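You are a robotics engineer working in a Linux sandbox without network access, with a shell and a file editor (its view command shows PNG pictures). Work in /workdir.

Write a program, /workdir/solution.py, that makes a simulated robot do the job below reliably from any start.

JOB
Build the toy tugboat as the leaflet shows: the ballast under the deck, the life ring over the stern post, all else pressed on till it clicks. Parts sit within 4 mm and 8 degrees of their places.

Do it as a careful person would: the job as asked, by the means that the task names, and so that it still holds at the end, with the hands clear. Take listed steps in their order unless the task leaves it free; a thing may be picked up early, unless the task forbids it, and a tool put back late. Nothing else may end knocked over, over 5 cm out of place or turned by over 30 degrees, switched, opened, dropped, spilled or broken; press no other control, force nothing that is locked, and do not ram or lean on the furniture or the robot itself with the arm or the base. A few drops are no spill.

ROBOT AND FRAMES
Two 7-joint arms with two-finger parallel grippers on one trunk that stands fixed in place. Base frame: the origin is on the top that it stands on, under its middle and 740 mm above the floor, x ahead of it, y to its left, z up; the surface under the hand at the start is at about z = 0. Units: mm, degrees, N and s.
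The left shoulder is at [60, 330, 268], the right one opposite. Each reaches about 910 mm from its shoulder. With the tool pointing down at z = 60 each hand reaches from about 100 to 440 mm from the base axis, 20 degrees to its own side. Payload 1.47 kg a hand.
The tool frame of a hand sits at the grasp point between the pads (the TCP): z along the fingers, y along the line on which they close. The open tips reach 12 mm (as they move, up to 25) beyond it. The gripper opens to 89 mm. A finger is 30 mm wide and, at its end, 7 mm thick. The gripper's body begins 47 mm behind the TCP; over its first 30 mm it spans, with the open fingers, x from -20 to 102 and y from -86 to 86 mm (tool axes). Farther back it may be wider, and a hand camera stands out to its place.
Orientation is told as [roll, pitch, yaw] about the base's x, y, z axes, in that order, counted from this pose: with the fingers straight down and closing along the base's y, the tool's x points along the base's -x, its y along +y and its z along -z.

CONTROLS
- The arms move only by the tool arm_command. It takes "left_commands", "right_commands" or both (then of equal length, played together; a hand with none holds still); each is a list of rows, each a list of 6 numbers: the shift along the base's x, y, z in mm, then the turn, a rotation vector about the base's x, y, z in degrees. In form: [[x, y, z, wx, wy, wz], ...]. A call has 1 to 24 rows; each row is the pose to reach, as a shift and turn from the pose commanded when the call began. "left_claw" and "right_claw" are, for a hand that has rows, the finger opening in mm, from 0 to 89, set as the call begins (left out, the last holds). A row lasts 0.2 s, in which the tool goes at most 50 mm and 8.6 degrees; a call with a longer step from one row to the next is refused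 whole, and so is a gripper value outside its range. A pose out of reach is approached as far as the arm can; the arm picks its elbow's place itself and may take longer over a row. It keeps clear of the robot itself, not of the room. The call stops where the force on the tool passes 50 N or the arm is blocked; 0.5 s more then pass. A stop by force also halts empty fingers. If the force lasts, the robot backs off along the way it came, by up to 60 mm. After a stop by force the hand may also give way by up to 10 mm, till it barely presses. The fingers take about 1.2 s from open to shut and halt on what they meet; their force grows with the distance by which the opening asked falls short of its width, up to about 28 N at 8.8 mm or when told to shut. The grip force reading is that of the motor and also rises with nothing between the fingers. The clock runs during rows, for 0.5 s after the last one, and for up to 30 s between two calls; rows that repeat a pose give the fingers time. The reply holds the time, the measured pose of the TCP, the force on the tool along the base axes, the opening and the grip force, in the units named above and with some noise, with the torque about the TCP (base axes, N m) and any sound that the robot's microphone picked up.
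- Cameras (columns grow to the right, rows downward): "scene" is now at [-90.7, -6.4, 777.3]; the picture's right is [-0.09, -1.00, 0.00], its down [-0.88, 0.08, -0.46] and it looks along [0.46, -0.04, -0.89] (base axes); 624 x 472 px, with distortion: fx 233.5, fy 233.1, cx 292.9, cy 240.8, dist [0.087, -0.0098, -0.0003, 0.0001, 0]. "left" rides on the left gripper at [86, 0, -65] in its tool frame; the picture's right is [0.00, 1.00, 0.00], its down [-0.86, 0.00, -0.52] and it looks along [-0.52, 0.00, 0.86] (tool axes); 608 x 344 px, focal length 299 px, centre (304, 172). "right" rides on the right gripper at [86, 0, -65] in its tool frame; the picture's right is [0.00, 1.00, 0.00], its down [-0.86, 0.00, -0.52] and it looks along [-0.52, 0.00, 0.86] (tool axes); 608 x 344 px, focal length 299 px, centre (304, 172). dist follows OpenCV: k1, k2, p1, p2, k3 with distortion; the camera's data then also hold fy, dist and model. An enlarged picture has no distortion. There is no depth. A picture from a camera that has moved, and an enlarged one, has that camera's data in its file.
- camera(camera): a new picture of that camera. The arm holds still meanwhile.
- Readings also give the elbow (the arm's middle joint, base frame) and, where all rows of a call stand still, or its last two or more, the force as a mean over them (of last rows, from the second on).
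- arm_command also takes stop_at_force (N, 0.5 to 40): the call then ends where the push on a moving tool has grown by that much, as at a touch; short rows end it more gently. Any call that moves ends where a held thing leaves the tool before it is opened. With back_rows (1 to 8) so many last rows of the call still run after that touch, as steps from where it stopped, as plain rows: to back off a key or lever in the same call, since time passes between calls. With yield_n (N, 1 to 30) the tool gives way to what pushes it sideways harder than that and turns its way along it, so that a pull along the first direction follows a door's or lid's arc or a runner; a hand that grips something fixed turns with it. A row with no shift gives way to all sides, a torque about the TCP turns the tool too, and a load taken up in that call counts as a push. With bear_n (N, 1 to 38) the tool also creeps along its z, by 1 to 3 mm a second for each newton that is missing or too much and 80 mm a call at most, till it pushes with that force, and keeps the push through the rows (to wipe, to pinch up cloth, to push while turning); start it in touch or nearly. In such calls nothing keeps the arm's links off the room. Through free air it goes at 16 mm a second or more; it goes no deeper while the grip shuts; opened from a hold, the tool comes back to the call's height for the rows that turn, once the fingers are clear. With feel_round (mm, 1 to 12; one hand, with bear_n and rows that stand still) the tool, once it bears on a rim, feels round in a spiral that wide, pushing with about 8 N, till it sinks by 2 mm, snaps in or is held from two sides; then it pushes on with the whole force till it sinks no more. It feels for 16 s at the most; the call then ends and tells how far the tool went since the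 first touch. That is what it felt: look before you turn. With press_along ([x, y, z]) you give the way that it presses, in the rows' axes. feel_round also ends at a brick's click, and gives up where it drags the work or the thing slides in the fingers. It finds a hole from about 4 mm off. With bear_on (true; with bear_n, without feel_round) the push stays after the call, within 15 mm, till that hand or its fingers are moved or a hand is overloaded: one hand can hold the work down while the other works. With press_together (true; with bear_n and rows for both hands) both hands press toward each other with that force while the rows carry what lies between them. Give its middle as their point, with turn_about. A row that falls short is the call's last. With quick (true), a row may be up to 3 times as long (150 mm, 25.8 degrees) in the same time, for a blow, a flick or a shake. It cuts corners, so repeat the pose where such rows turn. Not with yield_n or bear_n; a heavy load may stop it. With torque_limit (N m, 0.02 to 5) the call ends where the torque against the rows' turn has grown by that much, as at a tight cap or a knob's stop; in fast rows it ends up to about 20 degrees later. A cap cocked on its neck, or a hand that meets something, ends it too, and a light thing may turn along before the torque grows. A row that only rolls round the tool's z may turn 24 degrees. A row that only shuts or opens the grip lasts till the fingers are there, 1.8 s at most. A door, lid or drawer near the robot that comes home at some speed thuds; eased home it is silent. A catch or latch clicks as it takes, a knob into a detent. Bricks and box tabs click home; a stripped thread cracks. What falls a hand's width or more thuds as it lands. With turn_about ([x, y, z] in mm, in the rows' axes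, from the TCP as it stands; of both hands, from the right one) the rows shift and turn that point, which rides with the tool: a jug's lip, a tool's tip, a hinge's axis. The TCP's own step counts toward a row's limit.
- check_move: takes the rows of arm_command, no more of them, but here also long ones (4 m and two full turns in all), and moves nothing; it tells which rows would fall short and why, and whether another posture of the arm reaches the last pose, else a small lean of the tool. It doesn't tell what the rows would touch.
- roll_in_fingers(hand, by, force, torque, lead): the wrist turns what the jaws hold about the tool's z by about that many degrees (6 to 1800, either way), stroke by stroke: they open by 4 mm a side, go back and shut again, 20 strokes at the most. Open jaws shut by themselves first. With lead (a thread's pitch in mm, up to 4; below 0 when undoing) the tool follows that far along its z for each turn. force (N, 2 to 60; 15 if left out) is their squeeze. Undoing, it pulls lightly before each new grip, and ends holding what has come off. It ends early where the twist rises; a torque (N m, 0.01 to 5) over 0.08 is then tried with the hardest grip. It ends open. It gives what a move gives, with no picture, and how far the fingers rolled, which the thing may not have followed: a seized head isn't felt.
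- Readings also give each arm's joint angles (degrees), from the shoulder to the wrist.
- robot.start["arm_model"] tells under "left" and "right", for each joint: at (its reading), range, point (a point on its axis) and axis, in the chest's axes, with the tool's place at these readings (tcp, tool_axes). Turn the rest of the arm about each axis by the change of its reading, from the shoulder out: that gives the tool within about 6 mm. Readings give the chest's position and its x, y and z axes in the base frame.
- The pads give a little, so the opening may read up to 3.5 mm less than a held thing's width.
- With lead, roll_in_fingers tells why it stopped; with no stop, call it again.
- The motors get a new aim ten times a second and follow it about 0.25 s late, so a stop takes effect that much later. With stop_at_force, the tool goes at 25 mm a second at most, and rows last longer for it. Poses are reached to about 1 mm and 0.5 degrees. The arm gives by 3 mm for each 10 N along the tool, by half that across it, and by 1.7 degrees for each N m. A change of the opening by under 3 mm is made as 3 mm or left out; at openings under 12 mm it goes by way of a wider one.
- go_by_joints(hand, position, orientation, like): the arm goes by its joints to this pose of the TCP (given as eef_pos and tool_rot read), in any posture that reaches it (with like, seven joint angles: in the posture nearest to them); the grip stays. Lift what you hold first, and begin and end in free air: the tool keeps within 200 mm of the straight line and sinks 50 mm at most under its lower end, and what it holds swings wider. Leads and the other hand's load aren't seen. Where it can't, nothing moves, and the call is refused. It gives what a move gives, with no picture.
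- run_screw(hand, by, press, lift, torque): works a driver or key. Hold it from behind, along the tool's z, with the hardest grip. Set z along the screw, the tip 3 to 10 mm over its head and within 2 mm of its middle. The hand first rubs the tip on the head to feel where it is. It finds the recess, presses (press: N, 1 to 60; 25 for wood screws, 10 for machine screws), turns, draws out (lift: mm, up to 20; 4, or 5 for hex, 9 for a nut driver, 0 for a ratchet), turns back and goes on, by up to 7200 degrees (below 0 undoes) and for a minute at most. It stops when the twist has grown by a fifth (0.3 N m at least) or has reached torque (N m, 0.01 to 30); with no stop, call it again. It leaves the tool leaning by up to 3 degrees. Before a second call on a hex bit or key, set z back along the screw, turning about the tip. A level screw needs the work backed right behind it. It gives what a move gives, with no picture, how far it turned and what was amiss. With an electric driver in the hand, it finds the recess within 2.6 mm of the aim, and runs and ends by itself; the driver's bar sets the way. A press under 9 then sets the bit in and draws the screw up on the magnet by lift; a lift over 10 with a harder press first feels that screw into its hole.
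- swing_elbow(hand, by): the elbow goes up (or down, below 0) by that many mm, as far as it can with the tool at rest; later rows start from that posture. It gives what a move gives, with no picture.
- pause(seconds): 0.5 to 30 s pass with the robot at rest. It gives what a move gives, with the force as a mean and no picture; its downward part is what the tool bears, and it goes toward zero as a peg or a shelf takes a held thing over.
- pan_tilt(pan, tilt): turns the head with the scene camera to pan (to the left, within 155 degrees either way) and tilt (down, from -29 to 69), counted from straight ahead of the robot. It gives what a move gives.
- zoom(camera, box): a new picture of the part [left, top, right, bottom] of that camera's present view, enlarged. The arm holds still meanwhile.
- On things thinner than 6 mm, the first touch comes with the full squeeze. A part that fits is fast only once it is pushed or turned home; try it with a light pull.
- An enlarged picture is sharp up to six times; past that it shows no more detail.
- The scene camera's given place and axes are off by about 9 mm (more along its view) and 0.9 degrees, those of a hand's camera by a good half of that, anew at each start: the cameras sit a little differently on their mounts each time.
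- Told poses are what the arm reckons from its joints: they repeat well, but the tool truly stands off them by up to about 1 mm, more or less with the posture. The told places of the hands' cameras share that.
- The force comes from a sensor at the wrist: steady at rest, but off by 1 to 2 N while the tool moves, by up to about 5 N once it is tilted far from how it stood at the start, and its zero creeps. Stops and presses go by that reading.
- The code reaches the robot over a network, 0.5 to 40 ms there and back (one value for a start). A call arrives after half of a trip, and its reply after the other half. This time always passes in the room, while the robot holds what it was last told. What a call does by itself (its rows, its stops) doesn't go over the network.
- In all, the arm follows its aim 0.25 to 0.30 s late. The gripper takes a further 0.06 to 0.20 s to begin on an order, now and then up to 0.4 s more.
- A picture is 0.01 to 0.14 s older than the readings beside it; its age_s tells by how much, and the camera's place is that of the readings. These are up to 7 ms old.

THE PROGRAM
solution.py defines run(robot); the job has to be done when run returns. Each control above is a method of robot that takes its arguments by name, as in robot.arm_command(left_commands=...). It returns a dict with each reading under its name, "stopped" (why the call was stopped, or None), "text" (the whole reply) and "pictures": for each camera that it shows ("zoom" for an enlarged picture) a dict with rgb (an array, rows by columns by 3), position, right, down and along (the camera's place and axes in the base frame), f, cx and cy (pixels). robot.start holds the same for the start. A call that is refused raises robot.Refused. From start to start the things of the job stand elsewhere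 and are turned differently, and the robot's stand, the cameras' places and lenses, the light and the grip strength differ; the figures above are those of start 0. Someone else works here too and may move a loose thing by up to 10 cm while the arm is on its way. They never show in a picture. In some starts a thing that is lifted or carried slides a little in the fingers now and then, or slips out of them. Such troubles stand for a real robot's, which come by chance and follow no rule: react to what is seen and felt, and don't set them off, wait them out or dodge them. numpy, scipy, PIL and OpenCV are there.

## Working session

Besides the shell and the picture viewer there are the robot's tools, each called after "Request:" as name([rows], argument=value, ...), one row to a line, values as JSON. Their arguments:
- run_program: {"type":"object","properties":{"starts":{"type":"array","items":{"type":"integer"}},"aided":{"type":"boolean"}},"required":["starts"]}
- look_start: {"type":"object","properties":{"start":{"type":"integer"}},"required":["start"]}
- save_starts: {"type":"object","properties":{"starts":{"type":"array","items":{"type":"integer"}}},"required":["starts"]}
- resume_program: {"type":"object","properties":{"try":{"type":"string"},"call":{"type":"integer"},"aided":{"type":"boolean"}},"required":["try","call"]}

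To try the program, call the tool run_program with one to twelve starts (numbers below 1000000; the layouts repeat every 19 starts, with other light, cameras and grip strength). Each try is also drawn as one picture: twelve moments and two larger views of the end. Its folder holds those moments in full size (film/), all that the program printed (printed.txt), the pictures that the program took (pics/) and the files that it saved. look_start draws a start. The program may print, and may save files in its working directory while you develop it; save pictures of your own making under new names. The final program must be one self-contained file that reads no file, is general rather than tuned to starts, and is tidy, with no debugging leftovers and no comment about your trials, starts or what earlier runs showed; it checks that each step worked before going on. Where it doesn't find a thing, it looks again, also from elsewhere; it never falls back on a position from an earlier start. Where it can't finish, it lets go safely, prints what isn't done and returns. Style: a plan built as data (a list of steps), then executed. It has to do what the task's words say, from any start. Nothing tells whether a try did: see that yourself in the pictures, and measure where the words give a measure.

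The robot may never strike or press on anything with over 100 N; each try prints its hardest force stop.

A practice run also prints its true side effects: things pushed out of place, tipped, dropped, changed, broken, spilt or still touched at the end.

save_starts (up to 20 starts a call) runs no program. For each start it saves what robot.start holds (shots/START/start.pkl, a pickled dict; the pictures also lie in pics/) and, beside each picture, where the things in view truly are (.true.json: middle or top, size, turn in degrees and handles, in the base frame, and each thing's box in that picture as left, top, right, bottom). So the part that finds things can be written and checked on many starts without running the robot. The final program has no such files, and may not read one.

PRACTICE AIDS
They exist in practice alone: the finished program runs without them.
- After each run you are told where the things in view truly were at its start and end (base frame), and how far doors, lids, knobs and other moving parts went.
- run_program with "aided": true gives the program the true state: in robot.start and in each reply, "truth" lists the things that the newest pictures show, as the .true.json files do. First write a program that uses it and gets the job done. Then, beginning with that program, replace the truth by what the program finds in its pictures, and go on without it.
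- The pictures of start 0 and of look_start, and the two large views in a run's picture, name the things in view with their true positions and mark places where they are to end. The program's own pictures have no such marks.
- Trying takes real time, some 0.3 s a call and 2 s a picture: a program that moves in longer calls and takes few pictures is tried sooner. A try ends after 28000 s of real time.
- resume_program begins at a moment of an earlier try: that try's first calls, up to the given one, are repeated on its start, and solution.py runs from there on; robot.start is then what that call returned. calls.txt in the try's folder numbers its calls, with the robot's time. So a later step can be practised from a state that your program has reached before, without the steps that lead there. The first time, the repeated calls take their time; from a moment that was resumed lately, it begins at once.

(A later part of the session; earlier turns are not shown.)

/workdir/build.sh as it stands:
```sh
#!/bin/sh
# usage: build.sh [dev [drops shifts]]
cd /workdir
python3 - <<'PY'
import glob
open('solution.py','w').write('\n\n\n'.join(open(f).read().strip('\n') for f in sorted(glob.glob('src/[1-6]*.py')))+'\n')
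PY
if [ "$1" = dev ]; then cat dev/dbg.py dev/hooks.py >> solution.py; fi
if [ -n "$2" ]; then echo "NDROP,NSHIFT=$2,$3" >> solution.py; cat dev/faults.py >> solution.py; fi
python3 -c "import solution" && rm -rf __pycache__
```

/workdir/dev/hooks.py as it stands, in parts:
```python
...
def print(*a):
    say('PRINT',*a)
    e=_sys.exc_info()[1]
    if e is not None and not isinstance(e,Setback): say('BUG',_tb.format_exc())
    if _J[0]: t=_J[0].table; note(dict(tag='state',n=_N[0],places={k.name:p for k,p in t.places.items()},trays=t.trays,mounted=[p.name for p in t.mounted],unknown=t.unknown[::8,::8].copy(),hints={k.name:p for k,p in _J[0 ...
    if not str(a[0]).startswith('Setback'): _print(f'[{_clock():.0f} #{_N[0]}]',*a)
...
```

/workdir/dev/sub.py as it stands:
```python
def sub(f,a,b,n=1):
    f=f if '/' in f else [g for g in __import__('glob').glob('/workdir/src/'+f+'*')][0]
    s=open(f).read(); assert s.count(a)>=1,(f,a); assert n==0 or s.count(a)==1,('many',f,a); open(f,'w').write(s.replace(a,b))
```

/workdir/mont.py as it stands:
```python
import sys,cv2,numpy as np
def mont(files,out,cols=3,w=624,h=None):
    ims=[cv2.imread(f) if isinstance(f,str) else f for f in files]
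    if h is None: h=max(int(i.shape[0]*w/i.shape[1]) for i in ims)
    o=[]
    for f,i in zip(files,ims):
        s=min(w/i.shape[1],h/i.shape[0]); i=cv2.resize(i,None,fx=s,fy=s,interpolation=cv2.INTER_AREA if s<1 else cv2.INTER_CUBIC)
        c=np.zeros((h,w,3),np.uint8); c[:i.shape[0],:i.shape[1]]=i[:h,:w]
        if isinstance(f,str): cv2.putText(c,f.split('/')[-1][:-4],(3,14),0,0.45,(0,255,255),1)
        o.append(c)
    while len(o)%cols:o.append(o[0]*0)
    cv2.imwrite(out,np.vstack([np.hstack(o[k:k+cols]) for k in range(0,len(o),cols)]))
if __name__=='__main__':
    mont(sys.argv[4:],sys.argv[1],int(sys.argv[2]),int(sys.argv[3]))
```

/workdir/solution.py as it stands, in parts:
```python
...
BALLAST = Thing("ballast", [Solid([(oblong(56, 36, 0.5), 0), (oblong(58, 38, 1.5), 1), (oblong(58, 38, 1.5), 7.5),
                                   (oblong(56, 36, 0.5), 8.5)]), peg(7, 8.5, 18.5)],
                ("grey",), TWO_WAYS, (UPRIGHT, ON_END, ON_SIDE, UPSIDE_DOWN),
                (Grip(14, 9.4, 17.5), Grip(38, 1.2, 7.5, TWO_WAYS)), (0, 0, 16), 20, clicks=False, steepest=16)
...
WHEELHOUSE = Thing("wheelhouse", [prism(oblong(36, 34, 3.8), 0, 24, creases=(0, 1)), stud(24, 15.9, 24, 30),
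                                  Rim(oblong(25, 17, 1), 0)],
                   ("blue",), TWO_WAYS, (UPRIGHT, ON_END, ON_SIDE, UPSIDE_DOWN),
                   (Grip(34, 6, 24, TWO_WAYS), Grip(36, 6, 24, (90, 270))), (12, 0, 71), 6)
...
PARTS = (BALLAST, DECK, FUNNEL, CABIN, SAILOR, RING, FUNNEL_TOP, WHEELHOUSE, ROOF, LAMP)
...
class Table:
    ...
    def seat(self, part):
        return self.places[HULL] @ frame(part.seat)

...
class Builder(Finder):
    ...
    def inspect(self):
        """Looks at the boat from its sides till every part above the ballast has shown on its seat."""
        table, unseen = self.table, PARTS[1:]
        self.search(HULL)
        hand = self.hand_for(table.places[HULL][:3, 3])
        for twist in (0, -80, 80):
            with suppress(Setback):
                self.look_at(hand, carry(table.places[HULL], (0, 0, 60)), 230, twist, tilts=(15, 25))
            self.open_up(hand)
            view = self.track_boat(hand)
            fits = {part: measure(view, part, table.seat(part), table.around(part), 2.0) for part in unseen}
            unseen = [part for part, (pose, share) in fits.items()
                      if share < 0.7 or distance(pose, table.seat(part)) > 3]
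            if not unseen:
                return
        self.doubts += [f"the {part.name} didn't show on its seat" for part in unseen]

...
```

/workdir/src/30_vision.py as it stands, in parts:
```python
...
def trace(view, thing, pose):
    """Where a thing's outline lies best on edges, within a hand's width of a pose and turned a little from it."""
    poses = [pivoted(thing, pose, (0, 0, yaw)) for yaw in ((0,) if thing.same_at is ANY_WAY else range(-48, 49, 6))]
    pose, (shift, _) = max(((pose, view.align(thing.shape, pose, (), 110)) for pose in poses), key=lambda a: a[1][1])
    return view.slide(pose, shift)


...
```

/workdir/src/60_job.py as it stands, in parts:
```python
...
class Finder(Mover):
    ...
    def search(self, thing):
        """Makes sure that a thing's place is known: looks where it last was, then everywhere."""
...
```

```bash
cd /workdir && cat > /tmp/mv.py <<'EOF'
import glob,re,numpy as np,os
for d in sorted(glob.glob('runs/01[89]*')+glob.glob('runs/02[0136]*')):
    f=d+'/trace.txt'
    if not os.path.exists(f): continue
    last={}; done=set(); hull=None; inj=False
    for l in open(f):
        n=re.search(r'#(\d+)',l); n=n and n.group(1)
        if 'INJECT' in l: inj=True
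        if '  notice' in l:
            for name,v in re.findall(r'([a-z][a-z ]*)\[(.*?)\]',l.split('notice',1)[1]):
                p=np.array(v.split()[:2],float)
                if name in last and name not in done and np.linalg.norm(p-last[name])>25 and int(n)>75 and not inj: print(d[5:],n,'notice',name,last[name],p)
                last[name]=p
        m=re.search(r'locate ([a-z ]+) \[(.*?)\]',l)
        if m and m[1] not in done:
            p=np.array(m[2].split()[:2],float); done.add(m[1])
            if m[1] in last and np.linalg.norm(p-last[m[1]])>18 and not inj: print(d[5:],n,'locate',m[1],last[m[1]],p)
        m=re.search(r'(?:hull|calibrate).*\(\[(.*?)\]',l)
        if m:
            p=np.array(m[1].split(',')[:2],float)
            if hull is not None and np.linalg.norm(p-hull)>12: print(d[5:],n,'HULL',hull,p)
            hull=p
EOF
python3 /tmp/mv.py; ls runs/026_start113; cat runs/026_start113/printed.txt; head -5 runs/026_start113/calls.txt | cut -c1-200
```

```text
018_start44 260 locate life ring [208. 196.] [280.64 139.42]
018_start45 165 locate cabin [ 331. -264.] [ 311.89 -257.06]
020_start79 109 HULL [229. -81.] [273. -79.]
078_locate_ballast.jpg
084_held_ballast.jpg
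088_slip_ballast.jpg
089_hull.jpg
092_hull.jpg
092_slip_ballast.jpg
096_hull.jpg
096_slip_ballast.jpg
099_hull.jpg
099_seat_ballast.jpg
108_locate_deck.jpg
114_held_deck.jpg
119_slip_deck.jpg
120_hull.jpg
123_slip_deck.jpg
127_slip_deck.jpg
141_locate_funnel.jpg
147_held_funnel.jpg
152_slip_funnel.jpg
153_hull.jpg
156_hull.jpg
156_slip_funnel.jpg
159_hull.jpg
159_slip_funnel.jpg
169_held_cabin.jpg
169_locate_cabin.jpg
176_locate_cabin.jpg
182_held_cabin.jpg
186_slip_cabin.jpg
187_hull.jpg
190_hull.jpg
190_slip_cabin.jpg
193_hull.jpg
193_slip_cabin.jpg
196_hull.jpg
196_slip_cabin.jpg
205_locate_sailor.jpg
206_gaze.jpg
212_locate_sailor.jpg
213_gaze.jpg
219_locate_sailor.jpg
220_gaze.jpg
230_locate_sailor.jpg
236_held_sailor.jpg
240_slip_sailor.jpg
241_hull.jpg
244_hull.jpg
244_slip_sailor.jpg
247_hull.jpg
247_slip_sailor.jpg
250_hull.jpg
250_slip_sailor.jpg
253_hull.jpg
253_slip_sailor.jpg
266_locate_life_ring.jpg
272_held_life_ring.jpg
277_slip_life_ring.jpg
278_hull.jpg
281_hull.jpg
281_slip_life_ring.jpg
285_hull.jpg
285_slip_life_ring.jpg
288_hull.jpg
288_seat_life_ring.jpg
294_locate_funnel_top.jpg
300_held_funnel_top.jpg
304_slip_funnel_top.jpg
305_hull.jpg
308_hull.jpg
308_slip_funnel_top.jpg
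311_hull.jpg
311_slip_funnel_top.jpg
314_hull.jpg
314_slip_funnel_top.jpg
324_held_wheelhouse.jpg
324_locate_wheelhouse.jpg
331_locate_wheelhouse.jpg
337_held_wheelhouse.jpg
341_slip_wheelhouse.jpg
342_hull.jpg
345_hull.jpg
345_slip_wheelhouse.jpg
348_hull.jpg
348_slip_wheelhouse.jpg
359_locate_roof.jpg
365_held_roof.jpg
369_slip_roof.jpg
370_hull.jpg
373_hull.jpg
373_slip_roof.jpg
376_hull.jpg
376_slip_roof.jpg
386_locate_lamp.jpg
392_held_lamp.jpg
396_slip_lamp.jpg
397_hull.jpg
400_hull.jpg
400_slip_lamp.jpg
403_hull.jpg
403_slip_lamp.jpg
411_hull.jpg
calls.txt
film
film.png
log.pkl
pics
printed.txt
solution.py
trace.txt
[568 #414] The tugboat is built.
1 0.9 s arm_command
2 4.9 s arm_command
3 5.7 s arm_command
4 9.3 s arm_command
5 9.5 s check_move
```

```bash
cd /workdir && cat > /tmp/e.py <<'EOF'
exec(open('dev/sub.py').read())
sub('60','''        """Looks at the boat from its sides till every part above the ballast has shown on its seat."""
        table, unseen = self.table, PARTS[1:]
''','''        """Looks at the boat from its sides till every part has shown on its seat, but for the two that
        the deck and the roof cover."""
        table, unseen = self.table, [part for part in PARTS if part not in (BALLAST, WHEELHOUSE)]
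''')
EOF
python3 /tmp/e.py && ./build.sh && python3 dev/lint.py && awk 'length>120' solution.py | wc -l && grep -n "#" solution.py | grep -v "# -----" | cut -c1-170; grep -n -i "open(\|truth\|pickle\|debug\|trial\|start [0-9]" solution.py; cp solution.py old/final_candidate_1.py; cp -r src old/src_v9; sed -n '/^# -* the plan/,$p' solution.py
```

```text
unused def run
undefined set()
0
180:# A thing's frame lies in the middle of its foot, x toward the bow. The hull's lies under its well.
202:    same_at: tuple = ONE_WAY     # the yaws at which it is the same
203:    rests: tuple = (UPRIGHT,)    # the turns in which it can lie
205:    seat: tuple = (0, 0, 0)      # its place on the hull
206:    entry: float = 0.0           # how high above its seat it meets what guides it there
208:    steepest: float = 31.0       # how far the tool may lean as it puts it on its seat
209:    motley: float = 0.4          # the share of it that may show other colours than its tones
272:EYES_AT, EYES_APART = (7.2, 29.0), 44    # the sailor's eyes: their radius and height, and the degrees between them
281:FIXED = 1e-4    # the spread of a measure that a fit may not change
583:# A tone is log(red / green), log(blue / green) and log(brightness), counted from the table's wood nearby.
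681:TALLEST = 280.0    # the height taken for whatever no picture has shown to be free
1005:OPEN_BY = 8.0    # how much wider than a part the fingers stand on their way to it
1078:    tool: np.ndarray    # the tool's pose in the part's frame
1173:        self.faced = set()    # the round parts of which it is known where their front is
1335:        self.hints = {}    # where to look first for the things that have been lost
1614:        self.tried = {part: [] for part in PARTS}    # the grasps tried so far, as (hand, the tool's pose)
# ---------------------------------------------------------------- the plan

TROUBLES = (Setback, ArithmeticError, LookupError, ValueError, RuntimeError, cv2.error)
TRIES = 10
PLAN = [
    (Builder.wake,),
    (Builder.clear,),
    (Builder.survey,),
    (Builder.calibrate, "right"),
    (Builder.calibrate, "left"),
    (Builder.chart,),
    *((Builder.mount, part) for part in PARTS),
    (Builder.inspect,),
    (Builder.clear,),
]


def run(robot):
    builder = Builder(robot)
    for action, *arguments in PLAN:
        for _ in range(TRIES):
            try:
                action(builder, *arguments)
                break
            except TROUBLES as trouble:
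                print(f"Setback: {trouble}.")
        else:
            builder.give_up()
            missing = ", ".join(part.name for part in builder.table.missing()) or "nothing"
            print(f"Gave up at the step '{action.__name__}'. Not on the boat: {missing}.")
            return
    print(f"Maybe not done: {'; '.join(builder.doubts)}." if builder.doubts else "The tugboat is built.")
```

Request:
run_program(starts=[1900,1901,1902,1903,1904,1906,1908,1910,1912])

```text
start 1900: the program ran to its end; ended at 594 s after 448 calls; force stops 0; side effects: none; picture: runs/027_start1900/film.png
truly, at the start (base frame, mm): tugboat hull middle [209.0, -58.0, 33.0], turned -85.0 degrees; ballast block middle [194.0, 264.0, 13.0], turned -83.0 degrees; life ring middle [203.0, 188.0, 9.0], turned -83.0 degrees; tugboat deck middle [281.0, 210.0, 15.0], turned -83.0 degrees; tugboat cabin middle [281.0, -298.0, 20.0], turned -92.0 degrees; wheelhouse middle [278.0, -372.0, 19.0], turned -92.0 degrees; wheelhouse roof middle [276.0, -444.0, 13.0], turned -92.0 degrees; roof lamp middle [194.0, -439.0, 15.0], turned -92.0 degrees; tugboat funnel middle [199.0, -295.0, 29.0], turned -92.0 degrees; funnel top middle [196.0, -367.0, 11.0], turned -92.0 degrees; toy sailor middle [211.0, 128.0, 22.0], turned -83.0 degrees; tugboat leaflet middle [482.0, -39.0, 133.0], turned -98.0 degrees; deck tray middle [244.0, 205.0, 6.0], turned -83.0 degrees
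truly, at the end (base frame, mm): tugboat hull middle [208.0, -60.0, 33.0], turned -86.0 degrees; life ring middle [202.0, 6.0, 50.0], turned -79.0 degrees; tugboat deck middle [207.0, -57.0, 47.0], turned -86.0 degrees; tugboat cabin middle [208.0, -70.0, 61.0], turned -85.0 degrees; wheelhouse middle [208.0, -70.0, 86.0], turned 95.0 degrees; wheelhouse roof middle [208.0, -70.0, 104.0], turned 95.0 degrees; roof lamp middle [208.0, -70.0, 117.0], turned 18.0 degrees; tugboat funnel middle [205.0, -26.0, 70.0], turned -43.0 degrees; funnel top middle [205.0, -26.0, 94.0], turned 19.0 degrees; toy sailor middle [212.0, -116.0, 63.0], turned -86.0 degrees; yellow t-shirt middle [309.0, 450.0, 42.0], its own corners (two of the hem, then the upper outer ends) [[309.0, 523.0, 5.0], [323.0, 450.0, 5.0], [215.0, 396.0, 5.0], [394.0, 499.0, 5.0]], the middle of its top edge [300.0, 370.0, 11.0], 19% lying open
Setback: the cabin needs another grasp.
Setback: the sailor isn't where it was.
The tugboat is built.

start 1901: the program ran to its end; ended at 545 s after 408 calls; force stops 0; side effects: none; picture: runs/027_start1901/film.png
truly, at the start (base frame, mm): tugboat hull middle [384.0, 196.0, 33.0], turned -94.0 degrees; ballast block middle [626.0, 474.0, 13.0], turned -135.0 degrees; life ring middle [572.0, 420.0, 9.0], turned -135.0 degrees; tugboat deck middle [637.0, 372.0, 15.0], turned -135.0 degrees; tugboat cabin middle [283.0, 4.0, 20.0], turned -137.0 degrees; wheelhouse middle [229.0, -46.0, 19.0], turned -137.0 degrees; wheelhouse roof middle [176.0, -95.0, 13.0], turned -137.0 degrees; roof lamp middle [121.0, -34.0, 15.0], turned -137.0 degrees; tugboat funnel middle [227.0, 64.0, 29.0], turned -137.0 degrees; funnel top middle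 [174.0, 15.0, 11.0], turned -137.0 degrees; toy sailor middle [529.0, 377.0, 22.0], turned -135.0 degrees; tugboat leaflet middle [593.0, 62.0, 133.0], turned -134.0 degrees; cabin tray middle [203.0, -16.0, 6.0], turned -137.0 degrees; deck tray middle [610.0, 398.0, 6.0], turned -135.0 degrees
truly, at the end (base frame, mm): tugboat hull middle [376.0, 199.0, 33.0], turned -94.0 degrees; life ring middle [381.0, 264.0, 50.0], turned 133.0 degrees; tugboat deck middle [377.0, 202.0, 47.0], turned -94.0 degrees; tugboat cabin middle [376.0, 189.0, 61.0], turned -94.0 degrees; wheelhouse middle [376.0, 189.0, 86.0], turned -94.0 degrees; wheelhouse roof middle [376.0, 189.0, 104.0], turned -94.0 degrees; roof lamp middle [376.0, 189.0, 117.0], turned -112.0 degrees; tugboat funnel middle [379.0, 233.0, 70.0], turned -97.0 degrees; funnel top middle [379.0, 233.0, 94.0], turned -91.0 degrees
Setback: the ballast needs another grasp.
The tugboat is built.

start 1902: the program ran to its end; ended at 685 s after 487 calls; force stops 0; side effects: none; picture: runs/027_start1902/film.png
truly, at the start (base frame, mm): tugboat hull middle [194.0, -60.0, 33.0], turned 8.0 degrees; ballast block middle [205.0, 312.0, 13.0], turned -92.0 degrees; life ring middle [203.0, 235.0, 9.0], turned -92.0 degrees; tugboat deck middle [283.0, 245.0, 15.0], turned -92.0 degrees; tugboat cabin middle [283.0, -198.0, 20.0], turned -97.0 degrees; wheelhouse middle [274.0, -271.0, 19.0], turned -97.0 degrees; wheelhouse roof middle [266.0, -343.0, 13.0], turned -97.0 degrees; roof lamp middle [185.0, -331.0, 15.0], turned -97.0 degrees; tugboat funnel middle [201.0, -188.0, 29.0], turned -97.0 degrees; funnel top middle [193.0, -259.0, 11.0], turned -97.0 degrees; toy sailor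 middle [201.0, 175.0, 22.0], turned -92.0 degrees; tugboat leaflet middle [496.0, 70.0, 133.0], turned -92.0 degrees; cabin tray middle [235.0, -264.0, 6.0], turned -97.0 degrees
truly, at the end (base frame, mm): tugboat hull middle [194.0, -67.0, 33.0], turned 7.0 degrees; life ring middle [130.0, -76.0, 50.0], turned -71.0 degrees; tugboat deck middle [191.0, -68.0, 47.0], turned 7.0 degrees; tugboat cabin middle [204.0, -66.0, 61.0], turned -172.0 degrees; wheelhouse middle [204.0, -66.0, 86.0], turned -172.0 degrees; wheelhouse roof middle [204.0, -66.0, 104.0], turned -172.0 degrees; roof lamp middle [204.0, -66.0, 117.0], turned -30.0 degrees; tugboat funnel middle [161.0, -72.0, 70.0], turned -74.0 degrees; funnel top middle [161.0, -72.0, 94.0], turned -74.0 degrees; toy sailor middle [250.0, -60.0, 63.0], turned 4.0 degrees; yellow t-shirt middle [309.0, 550.0, 42.0], its own corners (two of the hem, then the upper outer ends) [[309.0, 623.0, 5.0], [323.0, 550.0, 5.0], [215.0, 496.0, 5.0], [394.0, 599.0, 5.0]], the middle of its top edge [300.0, 470.0, 11.0], 19% lying open; small washing basket middle [310.0, 550.0, 43.0], turned -180.0 degrees
Setback: the ballast slipped out of the fingers.
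Setback: the deck slipped out of the fingers.
Setback: the cabin needs another grasp.
Setback: the roof needs another grasp.
The tugboat is built.

start 1903: the program ran to its end; ended at 610 s after 439 calls; force stops 0; side effects: none; picture: runs/027_start1903/film.png
truly, at the start (base frame, mm): tugboat hull middle [229.0, -81.0, 33.0], turned 96.0 degrees; ballast block middle [211.0, 270.0, 13.0], turned -91.0 degrees; life ring middle [209.0, 193.0, 9.0], turned -91.0 degrees; tugboat deck middle [289.0, 204.0, 15.0], turned -91.0 degrees; tugboat cabin middle [294.0, -306.0, 20.0], turned -93.0 degrees; wheelhouse middle [289.0, -380.0, 19.0], turned -93.0 degrees; wheelhouse roof middle [285.0, -452.0, 13.0], turned -93.0 degrees; roof lamp middle [203.0, -445.0, 15.0], turned -93.0 degrees; tugboat funnel middle [212.0, -301.0, 29.0], turned -93.0 degrees; funnel top middle [207.0, -373.0, 11.0], turned -93.0 degrees; toy sailor middle [208.0, 133.0, 22.0], turned -91.0 degrees; tugboat leaflet middle [494.0, -56.0, 133.0], turned -90.0 degrees; deck tray middle [251.0, 204.0, 6.0], turned -91.0 degrees
truly, at the end (base frame, mm): tugboat hull middle [225.0, -86.0, 33.0], turned 98.0 degrees; life ring middle [234.0, -152.0, 50.0], turned -84.0 degrees; tugboat deck middle [225.0, -89.0, 47.0], turned 97.0 degrees; tugboat cabin middle [224.0, -76.0, 61.0], turned -83.0 degrees; wheelhouse middle [224.0, -76.0, 86.0], turned 98.0 degrees; wheelhouse roof middle [224.0, -76.0, 104.0], turned 97.0 degrees; roof lamp middle [224.0, -76.0, 117.0], turned 9.0 degrees; tugboat funnel middle [229.0, -120.0, 70.0], turned -56.0 degrees; funnel top middle [229.0, -120.0, 94.0], turned -22.0 degrees; toy sailor middle [217.0, -31.0, 63.0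], turned 97.0 degrees; yellow t-shirt middle [309.0, 449.0, 42.0], its own corners (two of the hem, then the upper outer ends) [[309.0, 523.0, 5.0], [323.0, 450.0, 5.0], [216.0, 396.0, 5.0], [394.0, 499.0, 5.0]], the middle of its top edge [300.0, 370.0, 11.0], 19% lying open
Setback: the cabin needs another grasp.
The tugboat is built.

start 1904: the program ran to its end; ended at 543 s after 423 calls; force stops 0; side effects: none; picture: runs/027_start1904/film.png
truly, at the start (base frame, mm): tugboat hull middle [196.0, -100.0, 33.0], turned -83.0 degrees; ballast block middle [195.0, 268.0, 13.0], turned -84.0 degrees; life ring middle [202.0, 191.0, 9.0], turned -84.0 degrees; tugboat deck middle [280.0, 212.0, 15.0], turned -84.0 degrees; tugboat cabin middle [268.0, -277.0, 20.0], turned -84.0 degrees; wheelhouse middle [275.0, -350.0, 19.0], turned -84.0 degrees; wheelhouse roof middle [282.0, -422.0, 13.0], turned -84.0 degrees; roof lamp middle [200.0, -428.0, 15.0], turned -84.0 degrees; tugboat funnel middle [186.0, -285.0, 29.0], turned -84.0 degrees; funnel top middle [193.0, -357.0, 11.0], turned -84.0 degrees; toy sailor middle [208.0, 132.0, 22.0], turned -84.0 degrees; tugboat leaflet middle [484.0, -76.0, 133.0], turned -93.0 degrees; cabin tray middle [235.0, -352.0, 6.0], turned -84.0 degrees; deck tray middle [243.0, 208.0, 6.0], turned -84.0 degrees
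truly, at the end (base frame, mm): tugboat hull middle [194.0, -104.0, 33.0], turned -82.0 degrees; life ring middle [185.0, -38.0, 50.0], turned -76.0 degrees; tugboat deck middle [193.0, -101.0, 47.0], turned -82.0 degrees; tugboat cabin middle [195.0, -113.0, 61.0], turned -82.0 degrees; wheelhouse middle [195.0, -113.0, 86.0], turned 98.0 degrees; wheelhouse roof middle [195.0, -113.0, 104.0], turned 98.0 degrees; roof lamp middle [195.0, -113.0, 117.0], turned -1.0 degrees; tugboat funnel middle [189.0, -70.0, 70.0], turned -31.0 degrees; funnel top middle [189.0, -70.0, 94.0], turned 30.0 degrees; toy sailor middle [202.0, -159.0, 63.0], turned -83.0 degrees; yellow t-shirt middle [309.0, 449.0, 42.0], its own corners (two of the hem, then the upper outer ends) [[309.0, 523.0, 5.0], [323.0, 450.0, 5.0], [216.0, 396.0, 5.0], [394.0, 499.0, 5.0]], the middle of its top edge [300.0, 370.0, 11.0], 19% lying open
Setback: the cabin needs another grasp.
The tugboat is built.

start 1906: the program ran to its end; ended at 358 s after 234 calls; force stops 0; side effects: none; picture: runs/027_start1906/film.png
truly, at the start (base frame, mm): tugboat hull middle [231.0, -72.0, 33.0], turned 122.0 degrees; ballast block middle [206.0, 275.0, 13.0], turned -88.0 degrees; life ring middle [209.0, 198.0, 9.0], turned -88.0 degrees; tugboat deck middle [288.0, 214.0, 15.0], turned -88.0 degrees; tugboat cabin middle [285.0, -293.0, 20.0], turned -96.0 degrees; wheelhouse middle [277.0, -367.0, 19.0], turned -96.0 degrees; wheelhouse roof middle [270.0, -438.0, 13.0], turned -96.0 degrees; roof lamp middle [189.0, -428.0, 15.0], turned -96.0 degrees; tugboat funnel middle [203.0, -285.0, 29.0], turned -96.0 degrees; funnel top middle [196.0, -357.0, 11.0], turned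 -96.0 degrees; toy sailor middle [211.0, 138.0, 22.0], turned -88.0 degrees; tugboat leaflet middle [503.0, -145.0, 133.0], turned -93.0 degrees; deck tray middle [251.0, 212.0, 6.0], turned -88.0 degrees
truly, at the end (base frame, mm): tugboat hull middle [228.0, -71.0, 33.0], turned 123.0 degrees; life ring middle [209.0, 198.0, 9.0], turned -88.0 degrees; tugboat deck middle [230.0, -74.0, 47.0], turned 123.0 degrees; tugboat cabin middle [222.0, -63.0, 62.0], turned -57.0 degrees; wheelhouse middle [277.0, -367.0, 19.0], turned -96.0 degrees; wheelhouse roof middle [270.0, -438.0, 13.0], turned -96.0 degrees; roof lamp middle [189.0, -428.0, 15.0], turned -96.0 degrees; tugboat funnel middle [247.0, -100.0, 70.0], turned -57.0 degrees; funnel top middle [196.0, -357.0, 11.0], turned -96.0 degrees; toy sailor middle [211.0, 138.0, 22.0], turned -88.0 degrees; yellow t-shirt middle [309.0, 450.0, 42.0], its own corners (two of the hem, then the upper outer ends) [[309.0, 523.0, 5.0], [323.0, 450.0, 5.0], [215.0, 396.0, 5.0], [394.0, 499.0, 5.0]], the middle of its top edge [300.0, 370.0, 11.0], 19% lying open
Setback: the cabin isn't on its seat.
Setback: the right hand can't get to where it has to.
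Setback: the right hand can't get to where it has to.
Setback: the right hand can't get to where it has to.
Setback: the right hand can't get to where it has to.
Setback: the right hand can't get to where it has to.
Setback: the right hand can't get to where it has to.
Setback: the right hand can't get to where it has to.
Setback: the right hand can't get to where it has to.
Setback: the right hand can't get to where it has to.
Gave up at the step 'mount'. Not on the boat: cabin, sailor, life ring, funnel top, wheelhouse, roof, lamp.

start 1908: the program ran to its end; ended at 577 s after 422 calls; force stops 0; side effects: none; picture: runs/027_start1908/film.png
truly, at the start (base frame, mm): tugboat hull middle [258.0, -112.0, 33.0], turned 1.0 degrees; ballast block middle [258.0, 285.0, 13.0], turned -87.0 degrees; life ring middle [262.0, 208.0, 9.0], turned -87.0 degrees; tugboat deck middle [341.0, 225.0, 15.0], turned -87.0 degrees; tugboat cabin middle [340.0, -269.0, 20.0], turned -89.0 degrees; wheelhouse middle [341.0, -343.0, 19.0], turned -89.0 degrees; wheelhouse roof middle [342.0, -415.0, 13.0], turned -89.0 degrees; roof lamp middle [260.0, -415.0, 15.0], turned -89.0 degrees; tugboat funnel middle [258.0, -271.0, 29.0], turned -89.0 degrees; funnel top middle [259.0, -343.0, 11.0], turned -89.0 degrees; toy sailor middle [265.0, 148.0, 22.0], turned -87.0 degrees; tugboat leaflet middle [509.0, -152.0, 133.0], turned -91.0 degrees; cabin tray middle [301.0, -342.0, 6.0], turned -89.0 degrees; deck tray middle [304.0, 222.0, 6.0], turned -87.0 degrees
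truly, at the end (base frame, mm): tugboat hull middle [254.0, -115.0, 33.0], turned 1.0 degrees; life ring middle [189.0, -115.0, 50.0], turned -145.0 degrees; tugboat deck middle [251.0, -115.0, 47.0], turned 1.0 degrees; tugboat cabin middle [264.0, -115.0, 61.0], turned -179.0 degrees; wheelhouse middle [264.0, -115.0, 86.0], turned 1.0 degrees; wheelhouse roof middle [264.0, -115.0, 104.0], turned 1.0 degrees; roof lamp middle [264.0, -115.0, 116.0], turned -15.0 degrees; tugboat funnel middle [220.0, -116.0, 70.0], turned -56.0 degrees; funnel top middle [220.0, -116.0, 94.0], turned -27.0 degrees; toy sailor middle [310.0, -114.0, 63.0], turned 1.0 degrees; yellow t-shirt middle [359.0, 500.0, 42.0], its own corners (two of the hem, then the upper outer ends) [[359.0, 573.0, 5.0], [373.0, 500.0, 5.0], [265.0, 446.0, 5.0], [444.0, 549.0, 5.0]], the middle of its top edge [350.0, 420.0, 11.0], 19% lying open; small washing basket middle [360.0, 500.0, 43.0], turned -180.0 degrees
Setback: the cabin needs another grasp.
The tugboat is built.

start 1910: the program ran to its end; ended at 544 s after 415 calls; force stops 0; side effects: none; picture: runs/027_start1910/film.png
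truly, at the start (base frame, mm): tugboat hull middle [203.0, -94.0, 33.0], turned -118.0 degrees; tugboat deck middle [287.0, 168.0, 15.0], turned -91.0 degrees; tugboat cabin middle [255.0, -275.0, 20.0], turned -80.0 degrees; wheelhouse middle [268.0, -348.0, 19.0], turned -80.0 degrees; wheelhouse roof middle [281.0, -419.0, 13.0], turned -80.0 degrees; roof lamp middle [200.0, -431.0, 15.0], turned -80.0 degrees; tugboat funnel middle [175.0, -289.0, 29.0], turned -80.0 degrees; funnel top middle [187.0, -360.0, 11.0], turned -80.0 degrees; toy sailor middle [206.0, 96.0, 22.0], turned -91.0 degrees; tugboat leaflet middle [474.0, -239.0, 133.0], turned -89.0 degrees
truly, at the end (base frame, mm): tugboat hull middle [201.0, -99.0, 33.0], turned -118.0 degrees; ballast block middle [203.0, -98.0, 25.0], turned -118.0 degrees; life ring middle [232.0, -40.0, 50.0], turned -103.0 degrees; tugboat deck middle [203.0, -96.0, 47.0], turned -118.0 degrees; tugboat cabin middle [197.0, -108.0, 61.0], turned -117.0 degrees; wheelhouse middle [197.0, -108.0, 86.0], turned 63.0 degrees; wheelhouse roof middle [197.0, -108.0, 104.0], turned 63.0 degrees; roof lamp middle [197.0, -108.0, 117.0], turned 13.0 degrees; tugboat funnel middle [217.0, -69.0, 70.0], turned -62.0 degrees; funnel top middle [217.0, -69.0, 94.0], turned 27.0 degrees; toy sailor middle [175.0, -149.0, 63.0], turned -117.0 degrees; yellow t-shirt middle [309.0, 450.0, 42.0], its own corners (two of the hem, then the upper outer ends) [[309.0, 523.0, 5.0], [323.0, 450.0, 5.0], [215.0, 396.0, 5.0], [394.0, 499.0, 5.0]], the middle of its top edge [300.0, 370.0, 11.0], 19% lying open
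Setback: the cabin needs another grasp.
The tugboat is built.

start 1912: the program ran to its end; ended at 750 s after 527 calls; force stops 0; side effects: none; picture: runs/027_start1912/film.png
truly, at the start (base frame, mm): tugboat hull middle [363.0, 228.0, 33.0], turned 63.0 degrees; ballast block middle [621.0, 477.0, 13.0], turned -134.0 degrees; life ring middle [567.0, 421.0, 9.0], turned -134.0 degrees; tugboat deck middle [633.0, 375.0, 15.0], turned -134.0 degrees; tugboat cabin middle [266.0, -4.0, 20.0], turned -133.0 degrees; wheelhouse middle [215.0, -58.0, 19.0], turned -133.0 degrees; wheelhouse roof middle [166.0, -110.0, 13.0], turned -133.0 degrees; roof lamp middle [108.0, -53.0, 15.0], turned -133.0 degrees; tugboat funnel middle [206.0, 52.0, 29.0], turned -133.0 degrees; funnel top middle [157.0, 0.0, 11.0], turned -133.0 degrees; toy sailor middle [525.0, 378.0, 22.0], turned -134.0 degrees; tugboat leaflet middle [590.0, 42.0, 133.0], turned -133.0 degrees; deck tray middle [605.0, 401.0, 6.0], turned -134.0 degrees; cabin tray middle [188.0, -29.0, 6.0], turned -133.0 degrees
truly, at the end (base frame, mm): tugboat hull middle [352.0, 237.0, 33.0], turned 62.0 degrees; life ring middle [321.0, 180.0, 50.0], turned 91.0 degrees; tugboat deck middle [351.0, 235.0, 47.0], turned 62.0 degrees; tugboat cabin middle [357.0, 246.0, 61.0], turned 62.0 degrees; wheelhouse middle [357.0, 246.0, 86.0], turned 62.0 degrees; wheelhouse roof middle [357.0, 246.0, 104.0], turned 62.0 degrees; roof lamp middle [357.0, 246.0, 117.0], turned -68.0 degrees; tugboat funnel middle [336.0, 207.0, 70.0], turned -102.0 degrees; funnel top middle [336.0, 207.0, 94.0], turned -93.0 degrees; toy sailor middle [379.0, 286.0, 63.0], turned 61.0 degrees
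Setback: the ballast slipped out of the fingers.
Setback: the deck slipped out of the fingers.
Setback: the lamp isn't where it was.
The tugboat is built.
```

View /workdir/runs/027_start1906/film.png

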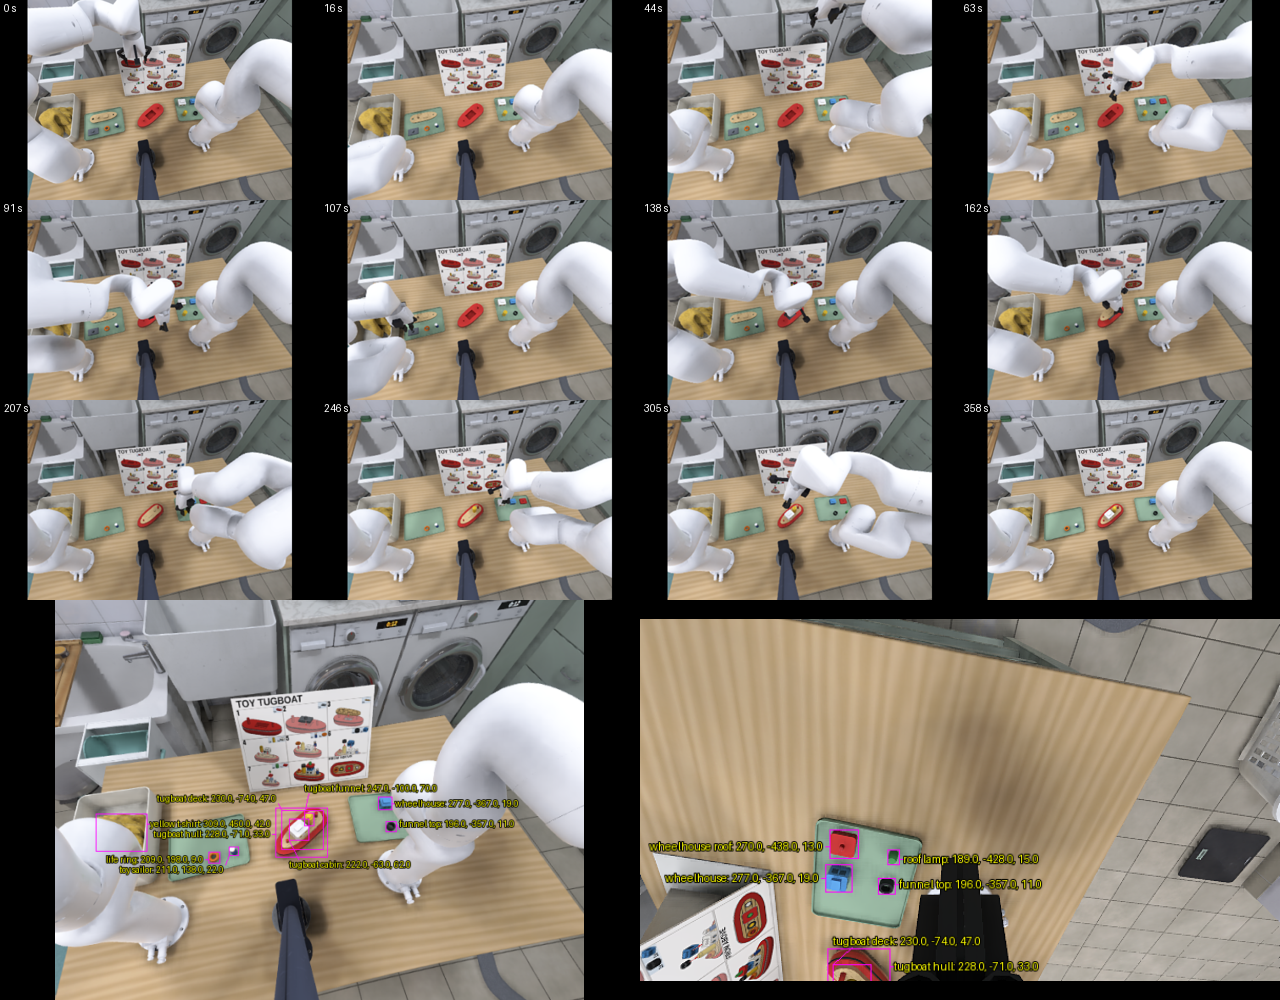

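```bash
cd /workdir && sed -n '160,240p' runs/027_start1906/calls.txt | awk '{printf "%s:%s:%s  ", $1,$2,$4}'; echo; ls runs/027_start1906/pics | grep png | tail -24 | tr '\n' ' '
```

```text
160:237.9:arm_command  161:239.0:arm_command  162:239.8:check_move  163:240.0:check_move  164:241.9:arm_command  165:242.8:arm_command  166:242.9:camera  167:243.3:zoom  168:246.3:arm_command  169:251.5:arm_command  170:251.5:zoom  171:253.4:arm_command  172:253.5:zoom  173:254.9:arm_command  174:255.3:check_move  175:256.2:arm_command  176:258.1:arm_command  177:258.2:zoom  178:260.4:zoom  179:261.4:arm_command  180:262.7:arm_command  181:262.8:zoom  182:265.7:arm_command  183:268.4:arm_command  184:268.4:zoom  185:274.4:arm_command  186:275.9:arm_command  187:275.9:zoom  188:277.9:arm_command  189:279.3:arm_command  190:280.6:arm_command  191:282.0:arm_command  192:282.9:arm_command  193:284.1:arm_command  194:284.1:zoom  195:284.6:check_move  196:286.8:arm_command  197:288.1:swing_elbow  198:289.4:arm_command  199:289.4:camera  200:305.0:check_move  201:307.5:arm_command  202:307.6:zoom  203:307.6:camera  204:308.2:check_move  205:310.8:arm_command  206:310.8:zoom  207:310.9:camera  208:311.4:check_move  209:314.0:arm_command  210:314.0:zoom  211:314.1:camera  212:335.0:check_move  213:337.6:arm_command  214:337.6:zoom  215:340.0:arm_command  216:340.1:zoom  217:341.2:arm_command  218:341.4:zoom  219:342.5:arm_command  220:342.7:zoom  221:343.8:arm_command  222:344.0:zoom  223:345.1:arm_command  224:345.3:zoom  225:346.4:arm_command  226:346.6:zoom  227:347.7:arm_command  228:347.9:zoom  229:349.0:arm_command  230:349.1:zoom  231:350.3:arm_command  232:350.7:check_move  233:355.7:arm_command  234:357.6:go_by_joints  
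201_zoom.png 203_zoom.png 208_zoom.png 209_zoom.png 213_zoom.png 216_zoom.png 220_zoom.png 227_zoom.png 233_right.png 237_zoom.png 238_right.png 241_zoom.png 242_right.png 245_zoom.png 246_right.png 250_zoom.png 252_zoom.png 254_zoom.png 256_zoom.png 258_zoom.png 260_zoom.png 262_zoom.png 264_zoom.png 266_zoom.png 
```

```bash
cd /workdir && ls runs/027_start1906/pics | grep png | head -30 | tr '\n' ' '; echo; cat runs/027_start1906/pics/227_zoom.json; echo; cd runs/027_start1906/pics && python3 /workdir/mont.py /tmp/m.png 3 420 216_zoom.png 220_zoom.png 227_zoom.png 250_zoom.png 252_zoom.png 237_zoom.png
```

```text
000_left.png 000_right.png 000_scene.png 017_left.png 020_left.png 025_left.png 028_left.png 035_right.png 039_right.png 042_right.png 046_right.png 051_zoom.png 054_zoom.png 058_zoom.png 062_zoom.png 072_zoom.png 076_zoom.png 079_zoom.png 083_zoom.png 089_left.png 090_zoom.png 094_zoom.png 097_zoom.png 103_zoom.png 104_zoom.png 107_zoom.png 112_zoom.png 115_zoom.png 123_left.png 124_zoom.png 
{"position": [175.8, 7.8, 196.4], "right": [0.8427, 0.5383, -0.0064], "down": [0.4684, -0.7273, 0.5017], "along": [0.2654, -0.4259, -0.865], "f": 313.2, "cx": 301.0, "cy": 180.4, "age_s": 0.073}
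```

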